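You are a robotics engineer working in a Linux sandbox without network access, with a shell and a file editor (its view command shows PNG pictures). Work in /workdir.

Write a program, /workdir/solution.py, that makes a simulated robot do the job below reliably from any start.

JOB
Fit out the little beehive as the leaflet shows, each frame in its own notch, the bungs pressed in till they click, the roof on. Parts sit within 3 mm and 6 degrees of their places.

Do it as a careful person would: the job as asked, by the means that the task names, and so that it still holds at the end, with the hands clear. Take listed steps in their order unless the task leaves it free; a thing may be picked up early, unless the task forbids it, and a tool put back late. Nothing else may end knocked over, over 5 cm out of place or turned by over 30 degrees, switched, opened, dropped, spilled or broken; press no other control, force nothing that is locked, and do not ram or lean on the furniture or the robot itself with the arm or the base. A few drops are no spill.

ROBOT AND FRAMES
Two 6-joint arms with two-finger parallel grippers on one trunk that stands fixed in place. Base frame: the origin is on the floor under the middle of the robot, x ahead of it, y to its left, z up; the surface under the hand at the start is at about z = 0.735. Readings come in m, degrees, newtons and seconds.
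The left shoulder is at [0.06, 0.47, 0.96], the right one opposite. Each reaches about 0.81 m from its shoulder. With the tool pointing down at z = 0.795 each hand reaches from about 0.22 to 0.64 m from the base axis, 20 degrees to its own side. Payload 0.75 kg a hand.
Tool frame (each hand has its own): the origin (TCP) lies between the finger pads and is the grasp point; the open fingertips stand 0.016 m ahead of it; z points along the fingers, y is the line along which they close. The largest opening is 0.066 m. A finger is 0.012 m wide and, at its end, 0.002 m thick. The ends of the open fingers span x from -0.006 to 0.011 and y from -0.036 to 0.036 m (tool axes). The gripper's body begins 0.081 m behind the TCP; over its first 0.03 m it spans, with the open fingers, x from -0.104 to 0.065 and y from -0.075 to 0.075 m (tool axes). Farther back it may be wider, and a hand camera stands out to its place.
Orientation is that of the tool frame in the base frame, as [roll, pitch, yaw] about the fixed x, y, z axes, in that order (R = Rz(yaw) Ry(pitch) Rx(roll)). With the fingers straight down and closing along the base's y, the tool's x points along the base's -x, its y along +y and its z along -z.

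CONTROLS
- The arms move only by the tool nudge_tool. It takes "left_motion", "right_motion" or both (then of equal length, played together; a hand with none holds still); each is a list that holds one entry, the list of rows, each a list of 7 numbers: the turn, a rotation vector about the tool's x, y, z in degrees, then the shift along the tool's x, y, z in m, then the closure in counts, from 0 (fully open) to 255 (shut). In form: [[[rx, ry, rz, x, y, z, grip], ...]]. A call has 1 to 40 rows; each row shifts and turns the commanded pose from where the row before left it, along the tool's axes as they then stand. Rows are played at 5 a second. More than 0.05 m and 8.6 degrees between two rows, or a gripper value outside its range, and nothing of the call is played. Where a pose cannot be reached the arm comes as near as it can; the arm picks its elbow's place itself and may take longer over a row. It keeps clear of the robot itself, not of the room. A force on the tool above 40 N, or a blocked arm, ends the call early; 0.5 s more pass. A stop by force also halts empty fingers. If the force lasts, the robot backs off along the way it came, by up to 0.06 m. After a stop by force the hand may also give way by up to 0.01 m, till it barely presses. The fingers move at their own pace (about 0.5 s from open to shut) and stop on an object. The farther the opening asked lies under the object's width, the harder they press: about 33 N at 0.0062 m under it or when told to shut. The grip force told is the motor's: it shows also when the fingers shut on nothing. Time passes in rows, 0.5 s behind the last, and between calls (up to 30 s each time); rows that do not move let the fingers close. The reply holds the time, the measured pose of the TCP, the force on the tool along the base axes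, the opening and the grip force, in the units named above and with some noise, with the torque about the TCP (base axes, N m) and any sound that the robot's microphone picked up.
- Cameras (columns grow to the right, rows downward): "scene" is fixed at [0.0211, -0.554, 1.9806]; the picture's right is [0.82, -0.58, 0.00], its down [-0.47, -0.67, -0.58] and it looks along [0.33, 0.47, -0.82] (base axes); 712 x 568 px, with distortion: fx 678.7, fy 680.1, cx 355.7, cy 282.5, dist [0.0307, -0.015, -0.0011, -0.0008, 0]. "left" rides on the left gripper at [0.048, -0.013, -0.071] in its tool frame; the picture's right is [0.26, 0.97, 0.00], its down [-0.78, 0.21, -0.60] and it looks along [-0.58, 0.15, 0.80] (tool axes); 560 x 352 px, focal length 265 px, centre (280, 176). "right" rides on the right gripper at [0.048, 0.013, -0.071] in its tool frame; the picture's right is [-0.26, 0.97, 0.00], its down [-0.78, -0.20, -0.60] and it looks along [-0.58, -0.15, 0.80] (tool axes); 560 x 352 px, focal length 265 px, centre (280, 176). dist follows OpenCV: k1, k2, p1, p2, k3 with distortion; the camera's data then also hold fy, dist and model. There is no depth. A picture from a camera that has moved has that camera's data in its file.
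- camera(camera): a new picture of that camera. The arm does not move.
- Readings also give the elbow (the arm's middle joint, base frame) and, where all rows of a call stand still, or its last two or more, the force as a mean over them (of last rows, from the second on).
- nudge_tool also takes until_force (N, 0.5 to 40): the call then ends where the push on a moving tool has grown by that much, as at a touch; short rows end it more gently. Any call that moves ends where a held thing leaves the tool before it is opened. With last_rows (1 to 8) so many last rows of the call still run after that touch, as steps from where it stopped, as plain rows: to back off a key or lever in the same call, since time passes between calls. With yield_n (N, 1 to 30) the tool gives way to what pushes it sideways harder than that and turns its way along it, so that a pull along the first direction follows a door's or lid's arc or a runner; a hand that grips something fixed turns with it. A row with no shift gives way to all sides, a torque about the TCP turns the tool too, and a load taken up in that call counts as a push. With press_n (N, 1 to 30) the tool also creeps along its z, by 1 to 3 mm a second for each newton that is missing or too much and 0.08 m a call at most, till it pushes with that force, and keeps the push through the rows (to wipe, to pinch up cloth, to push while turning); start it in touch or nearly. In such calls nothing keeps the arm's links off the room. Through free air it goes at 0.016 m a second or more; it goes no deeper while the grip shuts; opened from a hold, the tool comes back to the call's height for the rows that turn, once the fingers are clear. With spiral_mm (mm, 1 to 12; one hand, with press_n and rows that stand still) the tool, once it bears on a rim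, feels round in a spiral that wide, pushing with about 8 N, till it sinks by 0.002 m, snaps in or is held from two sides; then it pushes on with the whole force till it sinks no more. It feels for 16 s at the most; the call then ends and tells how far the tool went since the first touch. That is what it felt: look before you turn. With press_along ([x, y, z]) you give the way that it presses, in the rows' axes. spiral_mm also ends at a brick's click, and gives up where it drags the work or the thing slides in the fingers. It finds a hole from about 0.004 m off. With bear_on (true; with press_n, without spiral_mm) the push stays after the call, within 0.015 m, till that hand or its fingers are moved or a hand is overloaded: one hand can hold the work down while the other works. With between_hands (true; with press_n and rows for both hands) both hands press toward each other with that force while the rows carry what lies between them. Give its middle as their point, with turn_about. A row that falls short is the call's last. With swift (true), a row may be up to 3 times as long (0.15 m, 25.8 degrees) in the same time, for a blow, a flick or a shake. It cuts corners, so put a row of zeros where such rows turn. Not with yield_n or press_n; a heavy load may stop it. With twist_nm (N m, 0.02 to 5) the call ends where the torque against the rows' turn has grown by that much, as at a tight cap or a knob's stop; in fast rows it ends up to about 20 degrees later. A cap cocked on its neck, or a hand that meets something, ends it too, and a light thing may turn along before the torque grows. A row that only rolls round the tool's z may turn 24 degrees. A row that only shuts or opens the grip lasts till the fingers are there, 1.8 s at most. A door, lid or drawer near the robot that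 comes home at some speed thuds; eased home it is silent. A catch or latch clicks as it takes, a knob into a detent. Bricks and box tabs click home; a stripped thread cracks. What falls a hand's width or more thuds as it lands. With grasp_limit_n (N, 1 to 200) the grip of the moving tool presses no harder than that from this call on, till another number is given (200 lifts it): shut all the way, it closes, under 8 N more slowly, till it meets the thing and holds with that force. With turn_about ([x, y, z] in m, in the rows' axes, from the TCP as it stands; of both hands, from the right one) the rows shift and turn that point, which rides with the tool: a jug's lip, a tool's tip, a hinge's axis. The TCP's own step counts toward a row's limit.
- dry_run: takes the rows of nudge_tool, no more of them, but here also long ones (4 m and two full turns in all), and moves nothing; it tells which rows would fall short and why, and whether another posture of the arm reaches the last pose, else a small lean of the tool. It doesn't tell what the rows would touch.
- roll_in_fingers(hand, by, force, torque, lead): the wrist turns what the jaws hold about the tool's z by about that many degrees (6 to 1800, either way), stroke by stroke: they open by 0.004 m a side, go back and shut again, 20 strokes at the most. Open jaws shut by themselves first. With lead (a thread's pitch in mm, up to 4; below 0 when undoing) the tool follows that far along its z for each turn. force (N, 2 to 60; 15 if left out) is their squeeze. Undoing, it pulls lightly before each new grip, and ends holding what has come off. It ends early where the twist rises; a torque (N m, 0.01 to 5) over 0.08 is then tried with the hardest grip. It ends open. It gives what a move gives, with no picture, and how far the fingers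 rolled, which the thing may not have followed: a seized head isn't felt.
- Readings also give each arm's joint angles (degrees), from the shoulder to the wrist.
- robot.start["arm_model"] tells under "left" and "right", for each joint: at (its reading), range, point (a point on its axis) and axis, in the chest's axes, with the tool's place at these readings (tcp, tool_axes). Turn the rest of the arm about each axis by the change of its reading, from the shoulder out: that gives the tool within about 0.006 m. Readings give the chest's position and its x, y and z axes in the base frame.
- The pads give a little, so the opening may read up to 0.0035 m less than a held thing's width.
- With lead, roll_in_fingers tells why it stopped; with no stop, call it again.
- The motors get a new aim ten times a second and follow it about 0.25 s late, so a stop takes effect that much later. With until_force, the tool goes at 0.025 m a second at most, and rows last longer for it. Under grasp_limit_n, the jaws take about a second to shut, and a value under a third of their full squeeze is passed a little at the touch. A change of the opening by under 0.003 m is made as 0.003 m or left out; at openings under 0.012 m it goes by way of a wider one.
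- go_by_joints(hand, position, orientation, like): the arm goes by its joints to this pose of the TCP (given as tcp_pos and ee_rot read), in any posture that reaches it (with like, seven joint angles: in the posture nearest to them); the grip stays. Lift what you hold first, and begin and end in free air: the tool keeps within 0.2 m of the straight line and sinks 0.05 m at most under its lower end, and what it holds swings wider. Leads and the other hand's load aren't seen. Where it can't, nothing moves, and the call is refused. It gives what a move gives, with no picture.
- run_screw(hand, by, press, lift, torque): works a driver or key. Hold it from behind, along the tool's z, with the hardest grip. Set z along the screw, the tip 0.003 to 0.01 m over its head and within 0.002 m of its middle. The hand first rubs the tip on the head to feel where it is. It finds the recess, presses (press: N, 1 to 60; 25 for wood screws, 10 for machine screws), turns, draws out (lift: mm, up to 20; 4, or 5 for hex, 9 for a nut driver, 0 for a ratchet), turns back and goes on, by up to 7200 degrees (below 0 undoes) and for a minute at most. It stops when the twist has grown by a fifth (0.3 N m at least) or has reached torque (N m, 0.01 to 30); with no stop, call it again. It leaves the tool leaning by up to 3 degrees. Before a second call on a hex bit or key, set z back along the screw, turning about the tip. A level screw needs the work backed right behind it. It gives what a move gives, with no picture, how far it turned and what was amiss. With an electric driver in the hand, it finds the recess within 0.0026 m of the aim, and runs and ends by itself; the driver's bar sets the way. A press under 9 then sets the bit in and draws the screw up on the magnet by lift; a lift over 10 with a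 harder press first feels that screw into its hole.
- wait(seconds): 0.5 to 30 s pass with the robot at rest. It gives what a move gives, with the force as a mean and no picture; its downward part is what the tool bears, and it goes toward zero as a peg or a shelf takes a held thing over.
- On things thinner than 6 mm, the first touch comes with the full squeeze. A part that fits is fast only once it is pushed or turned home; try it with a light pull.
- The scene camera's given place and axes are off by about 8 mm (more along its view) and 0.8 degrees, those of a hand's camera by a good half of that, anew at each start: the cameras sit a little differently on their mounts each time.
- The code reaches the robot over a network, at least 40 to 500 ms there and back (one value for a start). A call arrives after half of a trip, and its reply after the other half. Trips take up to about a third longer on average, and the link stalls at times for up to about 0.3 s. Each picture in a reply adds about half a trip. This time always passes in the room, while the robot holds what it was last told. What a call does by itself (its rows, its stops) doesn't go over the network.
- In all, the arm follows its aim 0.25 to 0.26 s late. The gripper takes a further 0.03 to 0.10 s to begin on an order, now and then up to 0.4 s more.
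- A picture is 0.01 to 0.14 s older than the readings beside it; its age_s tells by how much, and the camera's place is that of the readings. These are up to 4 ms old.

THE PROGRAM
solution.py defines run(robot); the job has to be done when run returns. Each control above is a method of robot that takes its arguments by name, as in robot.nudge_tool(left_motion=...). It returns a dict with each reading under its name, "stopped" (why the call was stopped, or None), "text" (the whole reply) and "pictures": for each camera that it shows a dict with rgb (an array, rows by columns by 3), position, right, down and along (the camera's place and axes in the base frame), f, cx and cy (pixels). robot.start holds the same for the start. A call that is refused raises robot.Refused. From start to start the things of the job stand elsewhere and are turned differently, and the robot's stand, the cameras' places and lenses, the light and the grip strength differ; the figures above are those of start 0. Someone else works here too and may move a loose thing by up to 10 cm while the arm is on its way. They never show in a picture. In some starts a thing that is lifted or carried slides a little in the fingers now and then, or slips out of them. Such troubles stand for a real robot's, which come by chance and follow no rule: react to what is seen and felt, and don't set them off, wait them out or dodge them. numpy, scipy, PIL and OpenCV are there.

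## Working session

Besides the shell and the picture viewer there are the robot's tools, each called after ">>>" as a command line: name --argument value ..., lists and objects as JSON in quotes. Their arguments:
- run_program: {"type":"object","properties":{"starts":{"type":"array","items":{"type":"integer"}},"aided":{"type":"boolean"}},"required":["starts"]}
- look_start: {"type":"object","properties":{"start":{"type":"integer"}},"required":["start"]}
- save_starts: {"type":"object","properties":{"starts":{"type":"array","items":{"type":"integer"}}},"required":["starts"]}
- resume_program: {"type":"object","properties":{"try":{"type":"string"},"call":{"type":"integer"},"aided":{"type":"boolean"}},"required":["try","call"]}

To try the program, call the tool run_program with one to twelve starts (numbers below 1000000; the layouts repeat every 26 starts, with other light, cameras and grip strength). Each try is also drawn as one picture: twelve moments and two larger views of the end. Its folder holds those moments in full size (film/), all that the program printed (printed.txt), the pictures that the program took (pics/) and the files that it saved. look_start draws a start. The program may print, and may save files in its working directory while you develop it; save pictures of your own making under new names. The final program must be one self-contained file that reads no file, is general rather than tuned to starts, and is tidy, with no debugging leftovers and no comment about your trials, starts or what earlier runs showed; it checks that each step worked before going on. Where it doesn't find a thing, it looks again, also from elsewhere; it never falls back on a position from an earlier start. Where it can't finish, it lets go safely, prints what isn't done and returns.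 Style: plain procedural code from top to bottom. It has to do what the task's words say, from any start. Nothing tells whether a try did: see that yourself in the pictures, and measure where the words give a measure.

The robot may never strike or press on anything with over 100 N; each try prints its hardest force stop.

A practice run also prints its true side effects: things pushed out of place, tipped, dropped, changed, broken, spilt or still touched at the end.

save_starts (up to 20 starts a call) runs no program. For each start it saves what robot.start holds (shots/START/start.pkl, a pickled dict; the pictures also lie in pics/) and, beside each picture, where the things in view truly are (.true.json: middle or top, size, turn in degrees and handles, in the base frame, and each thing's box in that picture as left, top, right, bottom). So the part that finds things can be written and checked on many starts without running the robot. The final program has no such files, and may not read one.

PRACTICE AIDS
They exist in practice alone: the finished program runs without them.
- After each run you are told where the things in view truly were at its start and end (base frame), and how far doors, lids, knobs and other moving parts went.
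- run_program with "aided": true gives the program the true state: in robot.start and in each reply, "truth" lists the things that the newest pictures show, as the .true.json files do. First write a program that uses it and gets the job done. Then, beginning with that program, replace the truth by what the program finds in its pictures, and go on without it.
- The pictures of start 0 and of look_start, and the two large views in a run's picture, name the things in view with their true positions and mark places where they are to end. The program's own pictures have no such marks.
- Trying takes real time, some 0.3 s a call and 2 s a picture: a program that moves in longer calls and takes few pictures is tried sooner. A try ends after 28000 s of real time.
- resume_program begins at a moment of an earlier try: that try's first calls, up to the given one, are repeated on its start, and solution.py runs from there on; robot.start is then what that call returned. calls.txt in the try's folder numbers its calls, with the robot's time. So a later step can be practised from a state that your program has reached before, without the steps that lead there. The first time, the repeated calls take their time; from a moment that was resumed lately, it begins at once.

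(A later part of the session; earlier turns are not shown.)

```bash
cd /workdir && cat src/c_vision.py src/d_arm.py
```

```text
# ---------------------------------------------------------------- fitting shapes to pictures

def project(picture, points):
    """Pixels of points that are given in the camera's frame."""
    depth = np.maximum(points[..., 2], 1e-3)
    x, y = points[..., 0] / depth, points[..., 1] / depth
    if picture.get('dist') is not None:
        k1, k2, p1, p2 = picture['dist'][:4]
        r = np.minimum(x * x + y * y, 1)
        radial = 1 + k1 * r + k2 * r * r
        x, y = x * radial + 2 * p1 * x * y + p2 * (r + 2 * x * x), y * radial + p1 * (r + 2 * y * y) + 2 * p2 * x * y
    return np.stack([picture['f'] * x + picture['cx'], (picture.get('fy') or picture['f']) * y + picture['cy']], -1) - 0.5


def pixel_values(image, pixels, outside):
    column, row = np.moveaxis(np.round(pixels).astype(int), -1, 0)
    height, width = image.shape[:2]
    values = image[np.clip(row, 0, height - 1), np.clip(column, 0, width - 1)]
    values[(column < 2) | (column > width - 3) | (row < 2) | (row > height - 3)] = outside
    return values


def develop(shot):
    """A picture of the robot with what the fitting needs; 'view' takes points into the camera's frame."""
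    axes = Rotation.from_matrix(np.array([shot['right'], shot['down'], shot['along']], float).T).as_matrix()
    return dict(shot, view=inverse(pose(axes, shot['position'])), hidden=np.zeros(shot['rgb'].shape[:2], bool),
                light=cv2.GaussianBlur(shot['rgb'].astype(np.float32) + 30, (0, 0), 0.7),
                hsv=cv2.cvtColor(cv2.GaussianBlur(shot['rgb'].astype(np.float32), (0, 0), 1), cv2.COLOR_RGB2HSV))


def mask_of(picture, solids, T):
    """The pixels that solids at the pose T cover."""
    mask = np.zeros(picture['rgb'].shape[:2], np.uint8)
    for _, corners in solids:
        local = apply(picture['view'] @ T, corners / 1000)
        if local[:, 2].max() > 0.01:
            cv2.fillConvexPoly(mask, cv2.convexHull(np.clip(project(picture, local), -9000, 9000).round().astype(np.int32)), 1)
    return cv2.dilate(mask, np.ones((5, 5), np.uint8)) > 0


def free_share(model, eye, points):
    """How much of each line of sight from eye to the points is free of the model's solids."""
    planes = model['planes'].astype(np.float32)
    height = (planes[..., :3] @ eye.astype(np.float32) + planes[..., 3])[..., None]
    rise = planes[..., :3] @ (points - eye).T.astype(np.float32)
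    crossing = -height / np.where(rise == 0, np.float32(1e-12), rise)
    entry = np.where(rise < 0, crossing, 0).max(1)
    return np.where(entry < np.where(rise >= 0, crossing, 1).min(1), entry, 1).min(0)


def unscreened(eye, points, screens):
    """Which of the points can be seen from eye past the screens (model, pose)."""
    seen = np.ones(len(points), bool)
    for model, T in screens:
        seen[seen] = free_share(model, apply(inverse(T), [eye])[0], apply(inverse(T), points[seen])) == 1
    return seen


def shown(picture, model, T, screens=(), in_view=True):
    """Edge points of the model at the pose T that the camera can see, about three pixels apart."""
    local = picture['view'] @ T
    eye = inverse(local)[:3, 3]
    points = apply(local, model['points'])
    pixels = project(picture, points)
    first, second = (((eye - model['points']) * model[face]).sum(1) > 0 for face in ('first', 'second'))
    good = (points[:, 2] > 0.015) & (~model['smooth'] | (first != second)) & (first | second | ~model['convex'])
    if in_view:
        good &= ~pixel_values(picture['hidden'], pixels, True)
    index = np.flatnonzero(good)
    size = np.linalg.norm(project(picture, points[index] + model['along'][index] @ local[:3, :3].T) - pixels[index], axis=1)
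    index = index[np.diff(np.floor(np.cumsum(np.minimum(size / 3, 1))), prepend=0) > 0]
    lifted = apply(T, model['points'][index] + model['outward'][index])
    index = index[unscreened(inverse(picture['view'])[:3, 3], lifted, [(model, T), *screens])]

    # An edge that shows close behind a nearer one would be mistaken for it.
    pairs = index[KDTree(pixels[index]).query_pairs(4, output_type='ndarray')]
    depth = points[pairs, 2]
    return np.setdiff1d(index, pairs[depth > depth[:, ::-1] * (1 + 12 / picture['f'])])


def edge_offsets(picture, model, T, index, reach):
    """For each edge point: pixels to the nearest edge of the picture, its strength, and how a step of T moves the point."""
    local = picture['view'] @ T
    points = apply(local, model['points'][index])
    pixels = project(picture, points)
    tangent = project(picture, points + 0.1 * model['along'][index] @ local[:3, :3].T) - pixels
    tangent /= np.linalg.norm(tangent, axis=1, keepdims=True) + 1e-12
    normal = np.c_[-tangent[:, 1], tangent[:, 0]]
    slope = np.c_[normal, -(normal * points[:, :2]).sum(1) / points[:, 2]] * (picture['f'] / points[:, 2:]) @ local[:3, :3]
    ticks = np.arange(-reach - 1, reach + 1.01, 0.5)
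    line = pixels[:, None] + ticks[:, None] * normal[:, None]
    profile = sum(cv2.remap(picture['light'], (line + side * tangent[:, None]).astype(np.float32), None, cv2.INTER_LINEAR,
                            borderMode=cv2.BORDER_REPLICATE) for side in (-1.2, 0, 1.2))
    contrast = np.linalg.norm((profile[:, 2:] - profile[:, :-2]) / profile.mean(1, keepdims=True), axis=2)
    before, here, after, ticks = contrast[:, :-2], contrast[:, 1:-1], contrast[:, 2:], ticks[2:-2]
    peak = (here >= before) & (here > after) & (here > 0.03) & ~pixel_values(picture['hidden'], line[:, 2:-2], True)
    merit = peak * np.sqrt(np.minimum(here, 0.6)) * np.exp(-0.5 * (ticks / (0.6 * reach)) ** 2)
    best = np.arange(len(index)), merit.argmax(1)
    found = merit[best] > 0
    offset = ticks[best[1]] + 0.25 * (before - after)[best] / np.minimum((before - 2 * here + after)[best], -1e-6)
    return found * offset, found * np.minimum(here[best] / 0.15, 1), np.c_[slope, np.cross(model['points'][index], slope)]


def refine(views, T, expected, doubt, reaches=(8, 5, 3, 2, 2)):
    """Fits a pose to the edges in views (picture, model, screens), given what was expected and with what covariance."""
    prior = np.linalg.inv(doubt)
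    for number, reach in enumerate(reaches):
        if number % 2 == 0:
            indices = [shown(picture, model, T, screens) for picture, model, screens in views]
        found = [edge_offsets(picture, model, T, index, reach) for (picture, model, _), index in zip(views, indices) if len(index)]
        if not found:
            return dict(pose=expected, doubt=doubt, score=0.0, count=0, strain=0.0)
        offset, strength, jacobian = map(np.concatenate, zip(*found))
        away, step = as_step(inverse(expected) @ T), np.zeros(6)
        for scale in (0.5, 0.5, 0.3, 0.3):
            weight = strength / (1 + ((offset - jacobian @ step) / (scale * reach)) ** 2) ** 2 * 2 / reach ** 2
            information = jacobian.T * weight @ jacobian + prior
            step = np.linalg.solve(information, jacobian.T * weight @ offset - prior @ away)
        T = T @ as_pose(step)
    score = np.mean(strength * np.exp(-0.5 * ((offset - jacobian @ step) / 0.8) ** 2))
    return dict(pose=T, doubt=np.linalg.inv(information), score=score, count=len(offset), strain=(away + step) @ prior @ (away + step))


def edge_maps(picture, blur):
    """How near each pixel lies to an edge, for each of twelve directions."""
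    if ('edges', blur) not in picture:
        across, down = (cv2.Sobel(np.log(picture['light']), -1, *way) / 8 for way in ((1, 0), (0, 1)))
        a, b, c = (across * across).sum(2), (down * down).sum(2), (across * down).sum(2)
        strength, angle = np.clip((np.sqrt(a + b) - 0.02) / 0.1, 0, 1) * ~picture['hidden'], np.arctan2(2 * c, a - b)
        disc = cv2.getStructuringElement(cv2.MORPH_ELLIPSE, (2 * blur + 1, 2 * blur + 1))
        maps = [cv2.GaussianBlur(strength * np.maximum(np.cos(angle - k * np.float32(np.pi / 6)), 0) ** 6, (0, 0), 0.8) for k in range(12)]
        maps = np.dstack([cv2.GaussianBlur(cv2.dilate(one, disc), (0, 0), 0.6 * blur) for one in maps])
        maps[picture['hidden']] = maps[:2] = maps[-2:] = maps[:, :2] = maps[:, -2:] = 0.2
        picture['edges', blur] = (250 * maps).astype(np.uint8)
    return picture['edges', blur]


def rough_scores(picture, model, poses, index, blur):
    """How well these edge points lie on the picture's edges, for many poses."""
    maps, scores = edge_maps(picture, blur), []
    index = index[::len(index) // 90 + 1]
    for first in range(0, len(poses), 4000):
        local = (picture['view'] @ poses[first:first + 4000]).astype(np.float32)
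        pixels = project(picture, apply(local, model['points'][index].astype(np.float32)))
        tangent = project(picture, apply(local, (model['points'] + model['along'])[index].astype(np.float32))) - pixels
        direction = np.round(np.arctan2(tangent[..., 0], -tangent[..., 1]) * (12 / np.pi)).astype(int) % 12
        column, row = (np.clip(pixels[..., k] + 0.5, 0, maps.shape[1 - k] - 1).astype(int) for k in (0, 1))
        scores.append(maps[row, column, direction].sum(1) / 250 / max(len(index), 1))
    return np.concatenate(scores)


def search(views, expected, doubt, tries=3000, keep=5):
    """Like refine, but it first tries many poses that the covariance allows."""
    poses = expected @ as_pose(random.normal(size=(tries, 6)) @ np.linalg.cholesky(doubt).T)
    scores = sum(rough_scores(picture, model, poses, shown(picture, model, expected, screens), 4) for picture, model, screens in views)
    starts = [expected, *poses[np.argsort(-scores)[:keep]]]
    return max((refine(views, start, expected, doubt, (10, 8, 5, 3, 2, 2)) for start in starts),
               key=lambda fit: (fit['score'] - 0.3) * fit['count'] - fit['strain'] / 2)


# ---------------------------------------------------------------- the arms

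HANDS = ('left', 'right')
OTHER = {'left': 'right', 'right': 'left'}
SIDE = {'left': -1, 'right': 1}
UPPER_ARM, FOREARM, TOOL = np.array([0.06, 0, 0.2999]), 0.3, 0.19973
STRAIGHT = np.degrees(np.arctan2(UPPER_ARM[0], UPPER_ARM[2]))
LOWEST, HIGHEST = np.array([-175, -104, 15, -175, 8, -175]), np.array([175, 70, 178, 175, 126, 175])
STIFFNESS = np.array([200, 265, 227, 57, 60, 10])
OPEN = 0.066
arms, sounds = {}, []


def shoulder(hand):
    return np.array([0.06, -0.47 * SIDE[hand], 0.96])


def linkage(hand, q):
    """Elbow, wrist and tool pose that an arm without faults has at the joint angles q."""
    q = np.moveaxis(q, -1, 0)
    upper = turn(2, SIDE[hand] * q[0]) @ turn(1, q[1])
    lower = upper @ turn(1, q[2])
    elbow = shoulder(hand) + upper @ UPPER_ARM
    wrist = elbow + FOREARM * lower[..., 2]
    R = lower @ turn(2, SIDE[hand] * q[3]) @ turn(1, q[4]) @ turn(2, SIDE[hand] * q[5])
    return elbow, wrist, pose(R, wrist + TOOL * R[..., 2])


def tool_pose(hand, q=None):
    """Where the tool truly is when the joints read q, or as they read now."""
    arm = arms[hand]
    return arm['base'] @ linkage(hand, (arm['q'] if q is None else q) + arm['offsets'])[2] @ arm['flange']


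def joints_for(hand, T):
    """Joint readings that bring the tool truly to the poses T; a straight elbow means out of reach."""
    arm = arms[hand]
    T = inverse(arm['base']) @ T @ inverse(arm['flange'])
    x, y, z = np.moveaxis(T[..., :3, 3] - TOOL * T[..., :3, 2] - shoulder(hand), -1, 0)
    upper, square = np.linalg.norm(UPPER_ARM), x * x + y * y + z * z
    bend = np.arccos(np.clip((square - upper ** 2 - FOREARM ** 2) / (2 * upper * FOREARM), -1, 1))
    lift = np.arctan2(np.hypot(x, y), z) - np.arctan2(FOREARM * np.sin(bend), upper + FOREARM * np.cos(bend))
    waist = np.arctan2(y, x)
    M = np.swapaxes(turn(2, np.degrees(waist)) @ turn(1, np.degrees(lift + bend)), -1, -2) @ T[..., :3, :3]
    q = np.degrees(np.stack([waist, lift, bend, np.arctan2(M[..., 1, 2], M[..., 0, 2]), np.arccos(np.clip(M[..., 2, 2], -1, 1)),
                             np.arctan2(M[..., 2, 1], -M[..., 2, 0])], -1))
    return q * [SIDE[hand], 1, 1, SIDE[hand], 1, SIDE[hand]] + [0, -STRAIGHT, STRAIGHT, 0, 0, 0] - arm['offsets']


def joint_room(q):
    """Degrees left to the nearest limit of a joint."""
    return np.minimum(q - LOWEST, HIGHEST - q).min(-1)


def derivative(function, values, size=0.01):
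    """Steps in its own frame that the pose function(values) makes for a change of each value."""
    back = inverse(function(values))
    return np.array([as_step(back @ function(values + size * unit)) for unit in np.eye(len(values))]).T / size


def note_pose(hand, read):
    """Sharpens the coarse joint readings with the finer reading of the tool's pose."""
    arm, noise = arms[hand], spread(0.1, 0.05)
    jacobian = derivative(lambda q: linkage(hand, q)[2], arm['q']) / noise[:, None]
    miss = as_step(inverse(linkage(hand, arm['q'])[2]) @ read) / noise
    arm['q'] = arm['q'] + np.linalg.solve(jacobian.T @ jacobian + np.eye(6) / 0.06 ** 2, jacobian.T @ miss)


def read_pose(hand, reply):
    return pose(Rotation.from_euler('xyz', reply[hand + '_ee_rot'], degrees=True).as_matrix(), reply[hand + '_tcp_pos'])


def note_readings(reply):
    sounds.append(str(reply.get('heard')))
    for hand, arm in arms.items():
        arm['q'], arm['width'] = np.delete(reply[hand + '_joint angles'], 2), reply[hand + '_grip_width']
        arm['force'] = np.array(reply[hand + '_wrist_force'])
        note_pose(hand, read_pose(hand, reply))
    return reply


def lever_of(hand, q):
    T = linkage(hand, q)[2]
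    return np.hypot(*(T[:3, 3] - 0.12 * T[:3, 2] - shoulder(hand))[:2])


def lag(hand, q, way):
    """How far the soft joints rest from their command after moving this way (1, -1, or 0 for the middle)."""
    lever = lever_of(hand, q)
    forward = np.array([-0.1, 1.3 * lever - 0.45, -0.2, -0.15, -0.05, -0.15])
    backward = np.array([0.1, 5.4 * lever - 0.05, 0.75, 0.15, 0.35, 0.15])
    return (forward + backward + way * (forward - backward)) / 2


def grip_counts(width):
    return int(round(255 * (1 - np.clip(width / OPEN, 0, 1))))


def send(robot, hand, commands, **options):
    """Leads the arm's command through these joint angles, a row each, or more where a row would be too long."""
    arm, rows, reached = arms[hand], [], []
    for command in commands:
        start = reached[-1] if reached else arm['command']
        length, angle = apart(linkage(hand, start)[2], linkage(hand, command)[2])
        count = int(max(length / 0.04, angle / 7, np.abs(command - start).max() / 9)) + 1
        way = np.linspace(start, command, count + 1)
        poses = linkage(hand, way)[2]
        steps = as_step(inverse(poses[:-1]) @ poses[1:])
        rows += np.c_[np.degrees(steps[:, 3:]), steps[:, :3], np.full(count, grip_counts(arm['grip']))].tolist()
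        reached += list(way[1:])
    for first in range(0, len(rows), 40):
        reply = note_readings(robot.nudge_tool(**{hand + '_motion': [rows[first:first + 40]]}, **options))
        arm['command'] = reached[:first + 40][-1]
        if reply['stopped']:
            arm['command'] = arm['q'] - lag(hand, arm['q'], 0)
            return False
    return True


def follow(robot, hand, path, touching=False):
    """Moves the joints along a path, taking up their play wherever one of them turns back."""
    arm = arms[hand]
    before = last = arm['q']
    behind, way, commands = before - arm['command'], np.zeros(6), []
    for q in path:
        way = np.where(np.abs(q - last) > 0.02, np.sign(q - last), way)
        needed = np.where(way != 0, lag(hand, q, way), behind)
        if np.abs(needed - behind).max() > 0.6:
            commands.append(last - behind - 0.9 * (needed - behind))
        commands.append(q - needed)
        last, behind = q, needed
    done = send(robot, hand, commands)
    if done and not touching:
        behind = arm['q'] - arm['command']
        possible = np.clip(behind, lag(hand, arm['q'], 1), lag(hand, arm['q'], -1))
        moved = (way != 0) & (np.ptp(np.vstack([before, *path[:-1], arm['q']]), axis=0) > 0.1)
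        arm['command'] = arm['command'] + 0.8 * (behind - np.where(moved, lag(hand, arm['q'], way), possible))
    return done


def eased(start, end, hand):
    """Joint angles from start to end, slow at both ends."""
    length, angle = apart(tool_pose(hand, start), tool_pose(hand, end))
    count = int(max(length / 0.028, angle / 5, np.abs(end - start).max() / 5.5)) + 2
    return start + (end - start) * (1 - np.cos(np.linspace(0, np.pi, count + 1)[1:, None])) / 2


def slide(robot, hand, target, pace=0.008, touching=False):
    """Moves the tool straight to a pose near by."""
    start = tool_pose(hand)
    length, angle = apart(start, target)
    path = joints_for(hand, between(start, target, int(max(length / pace, angle / 3)) + 1))
    return follow(robot, hand, np.clip(path, LOWEST, HIGHEST), touching)


def set_grip(robot, hand, width, **options):
    arms[hand]['grip'] = width
    return send(robot, hand, [arms[hand]['command']], **options)


def start_arms(robot):
    for hand in HANDS:
        camera = inverse(develop(robot.start['pictures'][hand])['view'] @ read_pose(hand, robot.start))
        arms[hand] = dict(base=np.eye(4), offsets=np.zeros(6), flange=np.eye(4), given_camera=camera, camera=camera,
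                          grip=OPEN, held=None)
    note_readings(robot.start)
    for hand, arm in arms.items():
        arm['command'] = arm['q'] - lag(hand, arm['q'], 0)
```

```bash
cd /workdir && cat src/e_space.py src/f_look.py
```

```text
# ---------------------------------------------------------------- keeping clear of the room

things = {}
FINGER_POINTS = np.vstack([surface_points(finger_solids(0)[:1], 7), surface_points(finger_solids(0)[1:3], 16)])
BODY_POINTS = surface_points(HAND_BODY, 22)


class Trouble(Exception):
    """A step that did not work out."""


def put_thing(name, kind, T):
    things[name] = dict(things.get(name, {}), kind=kind, pose=T)


def model_of(name):
    return MODELS[things[name]['kind']]


def standing(*but):
    """The things whose place is known and that no hand holds."""
    held = [arm['held'] for arm in arms.values()]
    return [name for name, thing in things.items() if thing['pose'] is not None and name not in held and name not in but]


def hand_points(width):
    """Points on the hand, and the room to leave around each."""
    finger = FINGER_POINTS + Y * width / 2
    points = np.vstack([finger, finger * [1, -1, 1], BODY_POINTS])
    return points, np.clip(-0.06 * points[:, 2], 0, 0.005)


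def distance_to(model, points, far):
    """How far points in the model's frame lie outside the boxes round its solids, up to far."""
    boxes, points = model['boxes'].astype(np.float32), points.astype(np.float32)
    distance = np.maximum(boxes[:, 0].min(0) - points, points - boxes[:, 1].max(0)).max(-1)
    x, y, z = points[distance < far].T.copy()
    least = np.full(len(x), far, np.float32)
    for (x0, y0, z0), (x1, y1, z1) in boxes:
        least = np.minimum(least, np.maximum.reduce([x0 - x, x - x1, y0 - y, y - y1, z0 - z, z - z1]))
    distance[distance < far] = least
    return np.minimum(distance, far)


def room_around(points, pad, but=(), far=0.05):
    """For sets of points (sets, points, 3): the least distance of each set to the standing things, up to far."""
    room = np.full(len(points), far)
    low, high = points.min(1), points.max(1)
    for name in standing(*but):
        model, T = model_of(name), things[name]['pose']
        corners = apply(T, box(*np.c_[model['boxes'][:, 0].min(0), model['boxes'][:, 1].max(0)].ravel()))
        near = np.maximum(corners.min(0) - high, low - corners.max(0)).max(1) < far + np.max(pad)
        if near.any():
            distance = distance_to(model, apply(inverse(T), points[near]), far + np.max(pad)) - pad
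            room[near] = np.minimum(room[near], distance.min(1))
    return room


def arm_points(hand, q, width=None, load=None):
    """Points on the forearm, the hand and what it carries (kind, pose in the tool), with the room to leave around each."""
    arm = arms[hand]
    points, pad = hand_points(arm['grip'] if width is None else width)
    if load is None and arm['held']:
        load = things[arm['held']]['kind'], things[arm['held']]['in tool']
    if load:
        carried = apply(load[1], MODELS[load[0]]['points'][::5])
        points, pad = np.vstack([points, carried]), np.r_[pad, np.zeros(len(carried))]
    elbow, wrist, _ = linkage(hand, q + arm['offsets'])
    forearm = apply(arm['base'], elbow[:, None] + np.linspace(0, 1, 8)[:, None] * (wrist - elbow)[:, None])
    return np.concatenate([apply(tool_pose(hand, q), points), forearm], 1), np.r_[pad, np.full(8, 0.045)]


def clearance(hand, q, width=None, load=None, but=()):
    """The least distance to the room and to the other arm, for each of many sets of joint angles."""
    points, pad = arm_points(hand, q, width, load)
    other, other_pad = arm_points(OTHER[hand], arms[OTHER[hand]]['q'][None])
    gap = KDTree(other[0]).query(points[:, ::-3], distance_upper_bound=0.15)
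    gap = gap[0] - np.r_[other_pad, 0][gap[1]] - pad[::-3] - 0.03
    return np.minimum(room_around(points, pad, but), gap.min(1))


def raised(hand, q, height):
    """Joint angles with the hand so much higher, and drawn in as far as that takes."""
    T = shift(Z * height) @ tool_pose(hand, q)
    out = T[:3, 3] - TOOL * T[:3, 2] - apply(arms[hand]['base'], [shoulder(hand)])[0]
    T[:2, 3] += out[:2] * min(0, np.sqrt(max(0.58 ** 2 - out[2] ** 2, 0.01)) / np.hypot(*out[:2]) - 1)
    higher = joints_for(hand, T)
    if joint_room(higher) < 0 or np.abs(higher - q)[3:].max() > 60:
        higher[3:] = q[3:]
    return np.clip(higher, LOWEST, HIGHEST)


def way_is_clear(hand, stations, margin):
    q = np.vstack([stations[0], *(eased(a, b, hand) for a, b in zip(stations, stations[1:]))])
    q = np.vstack([np.stack([q[:-1], (q[:-1] + q[1:]) / 2], 1).reshape(-1, 6), q[-1]])
    gone = np.r_[0, np.cumsum(np.linalg.norm(np.diff(tool_pose(hand, q)[:, :3, 3], axis=0), axis=1))]
    room = clearance(hand, q)
    needed = np.minimum(np.minimum(room[0] + 0.1 * gone, room[-1] + 0.1 * (gone[-1] - gone)), margin)
    return (room > needed - 0.002).all()


def travel(robot, hand, goal):
    """Takes the arm to these joint angles through free air."""
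    start = arms[hand]['q']
    heights = sorted(itertools.product((0, 0.04, 0.09, 0.15, 0.22), repeat=2), key=sum)
    ways = [[start, *(raised(hand, q, up) for q, up in zip((start, goal), ups) if up), goal] for ups in heights]
    for _ in range(60):
        first, last = (raised(hand, q, random.uniform(0.02, 0.2)) for q in (start, goal))
        middle = (first + last) / 2 + random.normal(size=6) * [12, 10, 15, 25, 20, 25] - [0, 15, -10, 0, 0, 0]
        ways.append([start, first, np.clip(middle, LOWEST, HIGHEST), last, goal])
    way = next((way for margin in (0.025, 0.008) for way in ways if way_is_clear(hand, way, margin)), None)
    if way is None:
        raise Trouble('the %s arm finds no free way' % hand)
    if not follow(robot, hand, np.vstack([eased(a, b, hand) for a, b in zip(way, way[1:])])):
        raise Trouble('the %s arm was stopped on its way' % hand)


def park(robot, hand):
    resting = np.array([-60, -25, 112, 0, 90, 0])
    if np.abs(arms[hand]['q'] - resting).max() > 5:
        travel(robot, hand, resting)


# ---------------------------------------------------------------- looking, and calibrating on the hive

BOARD_TOP, BOARD_THICKNESS = 0.744, 0.009
FAULTS = np.r_[1, 1, 1, 3, 2, 3, spread([18, 18, 6], 0.7), spread(1.5, 0.3)]
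scene = {}


def photograph(robot, camera):
    picture = develop(robot.camera(camera=camera)['pictures'][camera])
    if camera in arms:
        arm = arms[camera]
        note_pose(camera, inverse(arm['given_camera'] @ picture['view']))
        picture.update(q=arm['q'], width=arm['width'])
        place_picture(picture, camera)
    else:
        picture['view'] = scene.get('view', picture['view'])
    for hand, arm in arms.items():
        if hand != camera and (arm['held'] or camera == 'scene'):
            picture['hidden'] |= mask_of(picture, finger_solids(arm['width']) + HAND_BODY, tool_pose(hand))
    return picture


def place_picture(picture, hand):
    tool = tool_pose(hand, picture['q'])
    picture['view'] = inverse(tool @ arms[hand]['camera'])
    picture['hidden'] = mask_of(picture, finger_solids(picture['width']), tool)


def screens(*but):
    """What may stand in the way of a look."""
    held = [(model_of(arm['held']), tool_pose(hand) @ things[arm['held']]['in tool'])
            for hand, arm in arms.items() if arm['held'] not in (None, *but)]
    return held + [(model_of(name), things[name]['pose']) for name in standing('table', 'board', 'stand', 'clutter', *but)]


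def viewpoints(hand, target, distances, elevations, count=2500):
    """Joint angles from which the hand's camera looks past the fingers at the target."""
    azimuth, roll = random.uniform(-180, 180, (2, count))
    sight = turn(2, azimuth) @ turn(1, 90 + random.uniform(*elevations, count)) @ turn(2, roll)
    camera = pose(sight @ turn(0, -17), target - sight[:, :, 2] * random.uniform(*distances, (count, 1)))
    q = joints_for(hand, camera @ inverse(arms[hand]['camera']))
    return q[(joint_room(q) > 8) & (np.abs(q[:, 3]) < 110)]


def sets_level(T, height):
    return pose(turn(2, np.degrees(np.arctan2(T[1, 0] - T[0, 1], T[0, 0] + T[1, 1]))), [T[0, 3], T[1, 3], height])


def find_hive(robot):
    """Finds the hive in the scene camera's picture. From here on, all places are reckoned from it."""
    for _ in range(3):
        picture = photograph(robot, 'scene')
        x, y, yaw = (v.ravel() for v in np.meshgrid(np.arange(0.4, 0.7, 0.007), np.arange(-0.3, 0.3, 0.007), np.arange(-16, 17, 4)))
        poses = pose(turn(2, yaw), np.c_[x, y, np.full(len(x), BOARD_TOP)])
        scores = rough_scores(picture, MODELS['hive'], poses, shown(picture, MODELS['hive'], poses[len(poses) // 2]), 2)
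        fits = []
        for start in poses[np.argsort(-scores)[:12]]:
            doubt = covariance([10, 10, 1], [0.2, 0.2, 3]) + covariance(8, 0.6, inverse(picture['view'] @ start))
            fits.append((refine([(picture, MODELS['hive'], ())], start, start, doubt, (5, 4, 3, 2, 2)), start, doubt))
        fit, start, doubt = max(fits, key=lambda one: one[0]['score'])
        if fit['score'] > 0.4:
            break
    else:
        raise Trouble('the hive was not found')
    views = [(picture, MODELS['hive'], ()), (picture, MODELS['board'], [(MODELS['hive'], fit['pose'])])]
    seen = refine(views, fit['pose'], start, doubt, (5, 4, 3, 2, 2))['pose']
    hive = sets_level(seen, BOARD_TOP)
    scene['view'] = picture['view'] = picture['view'] @ seen @ inverse(hive)
    for name in ('hive', 'board', 'table', 'clutter'):
        put_thing(name, name, hive)
    put_thing('leaflet', 'leaflet', hive @ pose(turn(1, 32), [0.17, 0, -BOARD_THICKNESS]))
    return picture


def calibrate_camera(hand, pictures):
    """Finds the camera's true place on the hand from the outlines of the fingers."""
    views, given = [], arms[hand]['given_camera']
    for picture in pictures:
        model = build_model(finger_solids(picture['width']), gap=0.5)
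        tips = (model['stuff'] == 'wedge') & (model['points'][:, 2] > -0.036)
        model.update({key: value[tips] for key, value in model.items() if len(value) == len(tips)}, smooth=tips[tips])
        views.append((dict(picture, view=np.eye(4), hidden=np.zeros_like(picture['hidden'])), model, ()))
    fit = search(views, inverse(given), covariance(3.5, 0.3, given), 6000, 8)
    arms[hand]['camera'] = inverse(fit['pose'])
    return fit['score'] > 0.6


def hive_in_camera(hand, q, faults):
    """Gives the arm these faults, in units of their usual size; returns where its camera would see the hive."""
    arm, values = arms[hand], faults * FAULTS
    arm.update(offsets=values[:6], base=shift(shoulder(hand)) @ as_pose(values[6:12]) @ shift(-shoulder(hand)),
               flange=as_pose(values[12:]))
    return inverse(tool_pose(hand, q) @ arm['camera']) @ things['hive']['pose']


def fit_faults(hand, sightings):
    """The arm's faults that explain the sightings of the hive best, their covariance, and each sighting's misfit."""
    faults = np.zeros(len(FAULTS))
    for round_ in range(7):
        information, pull, misfits = np.eye(len(faults)), -faults, []
        for q, seen, doubt in sightings:
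            jacobian = derivative(lambda values: hive_in_camera(hand, q, values), faults)
            miss, weight = as_step(inverse(hive_in_camera(hand, q, faults)) @ seen), np.linalg.inv(doubt)
            misfits.append(miss @ weight @ miss)
            weight = weight / (1 + misfits[-1] / 20 * (round_ > 2))
            information, pull = information + jacobian.T @ weight @ jacobian, pull + jacobian.T @ weight @ miss
        faults = faults + np.linalg.solve(information, pull)
    return faults, np.linalg.inv(information), np.array(misfits)


def telling_views(hand, count):
    """Views of the hive that together tell most about the arm's faults, in a handy order."""
    candidates = viewpoints(hand, apply(things['hive']['pose'], [[-0.02, 0, 0.08]])[0], (0.2, 0.3), (35, 80))
    candidates = candidates[clearance(hand, candidates, OPEN) > 0.04][:60]
    rows = [derivative(lambda values: hive_in_camera(hand, q, values), np.zeros(len(FAULTS))) / spread(0.4, 0.15)[:, None]
            for q in candidates]
    hive_in_camera(hand, arms[hand]['q'], np.zeros(len(FAULTS)))
    information, chosen = np.eye(len(FAULTS)), []
    for _ in range(count):
        chosen.append(np.argmax([np.linalg.slogdet(information + row.T @ row)[1] for row in rows]))
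        information = information + rows[chosen[-1]].T @ rows[chosen[-1]]
    return sorted(candidates[chosen], key=lambda q: q[5])


def calibrate_arm(robot, hand):
    """Looks at the hive from several sides and works out how the arm and its camera differ from their readings."""
    pictures = []
    for count in (6, 4, 4):
        for q, width in zip(telling_views(hand, count), (OPEN, 0.045, 0.025, 0.035, 0.055, OPEN)):
            arms[hand]['grip'] = width
            travel(robot, hand, q)
            pictures.append(photograph(robot, hand))
        arms[hand]['grip'] = OPEN
        if not calibrate_camera(hand, pictures):
            continue
        sightings, (faults, doubt, misfits) = [], fit_faults(hand, [])
        for picture in pictures + pictures[:2]:
            jacobian = derivative(lambda values: hive_in_camera(hand, picture['q'], values), faults)
            noise = covariance(0.2, 0.04, inverse(hive_in_camera(hand, picture['q'], faults)))
            place_picture(picture, hand)
            if not any(q is picture['q'] for q, _, _ in sightings):
                fit = search([(picture, MODELS['hive'], ())], things['hive']['pose'], jacobian @ doubt @ jacobian.T + 25 * noise, 8000)
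                if fit['score'] > 0.55:
                    sightings.append((picture['q'], picture['view'] @ fit['pose'], fit['doubt'] + noise))
                    faults, doubt, misfits = fit_faults(hand, sightings)
        hive_in_camera(hand, arms[hand]['q'], faults)
        note('misfits', hand, misfits)  #D
        if (misfits < 30).sum() >= 5:
            arms[hand]['open view'] = pictures[0]
            return put_thing('stand', 'stand', arms[hand]['base'])
    raise Trouble('the %s arm could not be calibrated' % hand)
```

```bash
cd /workdir && cat src/g_find.py
```

```text
# ---------------------------------------------------------------- finding the parts

# Hue, how far it may be off, least and most saturation.
TINTS = {'red': (3, 13, 0.38, 1), 'yellow': (52, 11, 0.25, 1), 'brown': (16, 14, 0.22, 1), 'green': (125, 35, 0.14, 1),
         'teal': (185, 40, 0.05, 1), 'wood': (40, 16, 0.04, 0.7), 'white': (0, 180, 0, 0.14), 'metal': (0, 180, 0, 0.2),
         'black': (0, 180, 0, 0.3)}
FRAMES = ('honey', 'foundation', 'brood')
UPRIGHT, ON_FACE, ON_SIDE, ON_HEAD = np.eye(3), turn(1, 90), turn(0, 90), turn(0, 180)
# The ways in which a part can lie, each with the turn about the upright after which it looks the same.
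RESTS = {'block': [(UPRIGHT, 180), (ON_FACE, 360), (ON_SIDE, 360), (ON_HEAD, 180)],
         'landing': [(UPRIGHT, 360), (turn(1, 158), 360), (turn(1, -90), 360), (ON_FACE, 360)],
         'bung': [(UPRIGHT, 1), (ON_FACE, 360), (ON_HEAD, 1)],
         'crown': [(UPRIGHT, 180)], 'roof': [(UPRIGHT, 180)],
         **{kind: [(UPRIGHT, 180), (ON_SIDE, 360)] for kind in (*FRAMES, 'excluder', 'feeder')}}


def corners_of(kind):
    return np.vstack([corners for _, corners in SOLIDS[kind]]) / 1000


def middle_of(kind):
    return (corners_of(kind).min(0) + corners_of(kind).max(0)) / 2


def resting(kind, R, spots):
    """Poses of a part that is turned by R and lies with its middle over these spots of the ground."""
    offset = -R @ middle_of(kind)
    offset[2] = -(corners_of(kind) @ R[2]).min()
    return pose(R, spots + offset)


def ground(places, *but):
    """The highest points of the standing things over these places."""
    spots, eye = np.c_[places[:, :2], np.full(len(places), 0.6)], np.array([0.5, 0, 60])
    shares = [free_share(model_of(name), apply(inverse(things[name]['pose']), [eye])[0], apply(inverse(things[name]['pose']), spots))
              for name in standing('clutter', *but)]
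    return np.c_[places[:, :2], 60 - 59.4 * np.min(shares, 0)]


def spots_around(centre, reach, gap, *but):
    """Spots of the ground within both arms' field."""
    x, y = np.meshgrid(np.arange(0.19, 0.78, gap), np.arange(-0.64, 0.64, gap))
    near = np.hypot(x - centre[0], y - centre[1]) < reach
    spots = ground(np.c_[x[near], y[near]], *but)
    return spots[spots[:, 2] < BOARD_TOP + 0.15]


def in_sight(picture, points):
    local = apply(picture['view'], points)
    return (local[..., 2] > 0.02) & ~pixel_values(picture['hidden'], project(picture, local), True)


def tinted(picture, tint, points):
    hue, span, least, most = TINTS[tint]
    values = pixel_values(picture['hsv'], project(picture, apply(picture['view'], points)), -1)
    return (np.abs((values[..., 0] - hue + 180) % 360 - 180) <= span) & (values[..., 1] >= least) & (values[..., 1] <= most)


def tint_share(pictures, kind, T, blinds):
    """How much of the part's first solid shows in its colour."""
    tint, corners = SOLIDS[kind][0]
    points = apply(T, (corners.min(0) + np.ptp(corners, axis=0) * list(itertools.product((0.2, 0.5, 0.8), repeat=3))) / 1000)
    hits = [tinted(picture, tint, points)[in_sight(picture, points) & unscreened(inverse(picture['view'])[:3, 3], points, blinds)]
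            for picture in pictures]
    return sum(map(np.sum, hits)) / max(sum(map(len, hits)), 1)


def guesses(picture, kind, spots, count):
    """Poses of the part over these spots that the picture's colours and edges suggest, with their scores."""
    tint, corners = SOLIDS[kind][0]
    spots, model, found = spots[in_sight(picture, spots + Z * middle_of(kind)[2])], MODELS[kind], []
    for rest, period in RESTS[kind]:
        for yaw in np.arange(0, period, min(15, 0.9 / np.ptp(corners_of(kind), axis=0).max())):
            poses = resting(kind, turn(2, yaw) @ rest, spots)
            poses = poses[tinted(picture, tint, apply(poses, [corners.mean(0) / 1000])[:, 0])]
            if len(poses):
                index = shown(picture, model, poses[len(poses) // 2], in_view=False)
                poses = poses[np.argsort(-rough_scores(picture, model, poses, index[::len(index) // 16 + 1], 3))[:150]]
                found += zip(rough_scores(picture, model, poses, index, 2), poses)
    return distinct(sorted(found, key=lambda one: -one[0])[:600], count)


def distinct(scored, count):
    kept = []
    for score, T in scored:
        if len(kept) < count and all(np.linalg.norm(T[:3, 3] - other[:3, 3]) > 0.012 or np.trace(T[:3, :3].T @ other[:3, :3]) < 2.8
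                                     for _, other in kept):
            kept.append((score, T))
    return kept


def merit(fit):
    return (fit['score'] - 0.3) * fit['count'] - fit['strain'] / 2


def note_fit(name, fit):
    """Notes where a part lies, not sunk into what it lies on."""
    points = apply(fit['pose'], model_of(name)['points'])
    sunk = min(room_around(points[None], 0, standing('table', 'board'))[0], 0)
    over = np.abs(points.mean(0) - things['hive']['pose'][:3, 3])[:2].max() < 0.13
    things[name]['on hive'] = bool(over and points[:, 2].min() > BOARD_TOP + 0.008)
    things[name].update(pose=shift(-sunk * Z) @ fit['pose'], doubt=fit['doubt'], last=fit['pose'][:3, 3], lost=0)


def spot_part(name, pictures, centre, reach):
    """Looks for a part in the pictures, within reach of centre, and tells whether it was found."""
    kind, blinds = things[name]['kind'], screens(name)
    spots = spots_around(centre, reach, 0.006, name)
    starts = sorted((guess for picture in pictures for guess in guesses(picture, kind, spots, 6)), key=lambda one: -one[0])
    fits = []
    for _, T in distinct(starts, 20):
        views = [(picture, MODELS[kind], blinds) for picture in pictures if in_sight(picture, apply(T, corners_of(kind))).any()]
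        level = shift(middle_of(kind)) @ pose(T[:3, :3].T)
        fit = refine(views, T, T, covariance([5, 5, 4], [8, 8, 12], level), (8, 8, 5, 5, 3, 2, 2))
        room = room_around(apply(fit['pose'], MODELS[kind]['points'])[None], 0, (name, 'clutter'))[0]
        if fit['score'] > 0.55 and fit['count'] > 60 and -0.004 < room < 0.005 and tint_share(pictures, kind, fit['pose'], blinds) > 0.35:
            fits.append(fit)
    if fits:
        note_fit(name, max(fits, key=merit))
    note('spot', name, len(pictures), *([max(fits, key=merit)] if fits else ['NOT FOUND']))  #D
    return bool(fits)


def spot_held_frames(pictures):
    """Finds the frames and the excluder that stand in the holders of the parts board."""
    board = things['board']['pose']
    stands = [('honey', 'frame holder', board @ shift([0.078, y, 0])) for y in 0.187 + 0.052 * np.arange(5)]
    stands.append(('excluder', 'excluder holder', board @ shift([-0.1, -0.185, 0])))
    for number, (_, holder, T) in enumerate(stands):
        put_thing('holder %d' % number, holder, T)
    for number, (kind, _, T) in enumerate(stands):
        blinds = screens() + [(MODELS[other], U) for other, _, U in stands if U is not T]
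        if kind in FRAMES:
            kind = max(FRAMES, key=lambda kind: 0.15 if kind == 'foundation' else tint_share(pictures, kind, T, blinds))
        fit = refine([(picture, MODELS[kind], blinds) for picture in pictures], T, T, covariance([2, 2, 1], 1.5), (5, 5, 3, 2, 2))
        names = [name for name, thing in things.items() if thing['kind'] == kind and thing['pose'] is None]
        note('holder', number, kind, fit)  #D
        if names and fit['score'] > 0.5:
            note_fit(names[0], fit)


def free_hand(robot, hand):
    """Gets the other arm out of this one's way."""
    if not arms[OTHER[hand]]['held']:
        park(robot, OTHER[hand])


def seen_from(picture, points, blinds):
    eye = inverse(picture['view'])[:3, 3]
    seen = in_sight(picture, points) & (np.linalg.norm(points - eye, axis=1) < 0.42)
    seen[seen] = unscreened(eye, points[seen], blinds)
    return seen


def look_over(robot, points, pictures, count, distances=(0.24, 0.33)):
    """Adds pictures of those of the points that the pictures so far show least."""
    blinds, views = screens(), []
    for hand in HANDS:
        q = viewpoints(hand, points[random.integers(len(points), size=2500)], distances, (50, 85))
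        q = q[tool_pose(hand, q)[:, 2, 3] > BOARD_TOP + 0.125][:200]
        for one in q[room_around(*arm_points(hand, q, OPEN)) > 0.02][:120]:
            picture = dict(arms[hand]['open view'], view=inverse(tool_pose(hand, one) @ arms[hand]['camera']))
            views.append((hand, one, seen_from(picture, points, blinds)))
    if not views:
        return pictures
    wanted, chosen = 0.3 ** sum((seen_from(picture, points, blinds) for picture in pictures if 'q' in picture), np.zeros(len(points))), []
    for _ in range(count):
        chosen.append(max(views, key=lambda view: view[2] @ wanted * (1 - np.abs(view[1] - arms[view[0]]['q']).sum() / 3000)))
        wanted = wanted * 0.3 ** chosen[-1][2]
    for hand, q, _ in sorted(chosen, key=lambda view: (view[0], view[1][5])):
        free_hand(robot, hand)
        arms[hand]['grip'] = OPEN
        travel(robot, hand, q)
        pictures = pictures + [photograph(robot, hand)]
    return pictures


def missing():
    order = ('roof', 'feeder', 'crown', *FRAMES, 'excluder', 'landing', 'block', 'bung')
    return sorted((name for name, thing in things.items() if thing['pose'] is None), key=lambda name: order.index(things[name]['kind']))


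def survey(robot, picture):
    """Looks over the whole table and finds the parts."""
    centre = things['hive']['pose'][:3, 3] - 0.1 * X
    spots = spots_around(centre, 0.52, 0.03)
    spots = spots[spots[:, 2] < BOARD_TOP + 0.005]
    pictures = look_over(robot, spots + 0.02 * Z, [picture], 8)
    spot_held_frames(pictures)
    for count in (0, 4, 4):
        if missing():
            pictures = look_over(robot, spots + 0.01 * Z, pictures, count)
        for name in missing():
            spot_part(name, pictures, centre, 1)
    del things['clutter']


def look_for(robot, name):
    """Looks for a part anew, near its last place first, and tells whether it was found."""
    centre, pictures = things[name].get('last', things['hive']['pose'][:3, 3]), []
    for reach, count in ((0.14, 2), (0.14, 2), (0.3, 4), (1, 8)):
        spots = spots_around(centre, reach, reach ** 0.5 / 25)
        pictures = look_over(robot, spots + 0.015 * Z, pictures, count)
        if spot_part(name, pictures, centre, reach):
            return True
    return False


def sight(picture, name):
    """Fits a standing thing to one more picture."""
    thing = things[name]
    doubt = thing.get('doubt', 0) + covariance(1.2, 0.8, shift(middle_of(thing['kind'])))
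    return search([(picture, model_of(name), screens(name))], thing['pose'], doubt, 500, 2)


def notice_changes(picture):
    """Forgets the places of the parts that the picture should show but does not, and tells whether there are any."""
    known = len(standing())
    for name in standing():
        if 'last' in things[name] and not things[name]['on hive'] and np.linalg.norm(apply(picture['view'], [things[name]['pose'][:3, 3]])) < 0.4:
            whole = len(shown(picture, model_of(name), things[name]['pose'], in_view=False))
            if len(shown(picture, model_of(name), things[name]['pose'], screens(name))) > max(25, 0.6 * whole):
                if sight(picture, name)['score'] < 0.35:
                    note('GONE', name, sight(picture, name))  #D
                    things[name]['pose'] = None
    return len(standing()) < known


def follow_hive(picture):
    """Notes where the hive has got to if it was pushed, and sets the picture's view right by it."""
    T = things['hive']['pose']
    views, wobble = [(picture, MODELS['hive'], screens('hive'))], covariance(0.8, 0.2, inverse(picture['view'] @ T))
    for mm, degrees, tries in ((2, 1, 500), (50, 12, 40000)):
        push = covariance([mm, mm, 0], [0, 0, degrees])
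        fit = search(views, T, push + wobble, tries)
        note('hive', mm, 'score %.2f n %d' % (fit['score'], fit['count']), inverse(T) @ fit['pose'])  #D
        if fit['count'] < 150:
            return
        if fit['score'] > 0.55:
            moved = T @ as_pose(push @ np.linalg.solve(push + wobble, as_step(inverse(T) @ fit['pose'])))
            if np.abs(apply(moved - T, corners_of('hive'))).max() > 0.0012:
                note('HIVE MOVED', inverse(T) @ moved)  #D
                for name in standing():
                    if name == 'hive' or things[name].get('on hive'):
                        things[name]['pose'] = moved @ inverse(T) @ things[name]['pose']
            picture['view'] = picture['view'] @ fit['pose'] @ inverse(things['hive']['pose'])
            return


def confirm(robot, name):
    """Makes sure of a part's place, and of those of its neighbours."""
    thing = things[name]
    if thing['pose'] is not None:
        points = [apply(things[one]['pose'], model_of(one)['points'] + 4 * model_of(one)['outward'])
                  for one in [name] + ['hive'] * thing['on hive']]
        points = np.vstack([some[::len(some) // 60 + 1] for some in points])
        for picture in look_over(robot, points, [], 1, (0.17, 0.26)):
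            if thing['on hive']:
                follow_hive(picture)
            fit = sight(picture, name)
            note('confirm', name, fit)  #D
            if fit['score'] > 0.45 and fit['strain'] < 30:
                note_fit(name, fit)
                notice_changes(picture)
            else:
                thing['pose'] = None
    for other in missing():
        if other == name or not things[other].get('lost'):
            things[other]['lost'] = 0 if look_for(robot, other) else things[other].get('lost', 0) + 1
    if thing['pose'] is None:
        raise Trouble('the %s was not found' % name)
```

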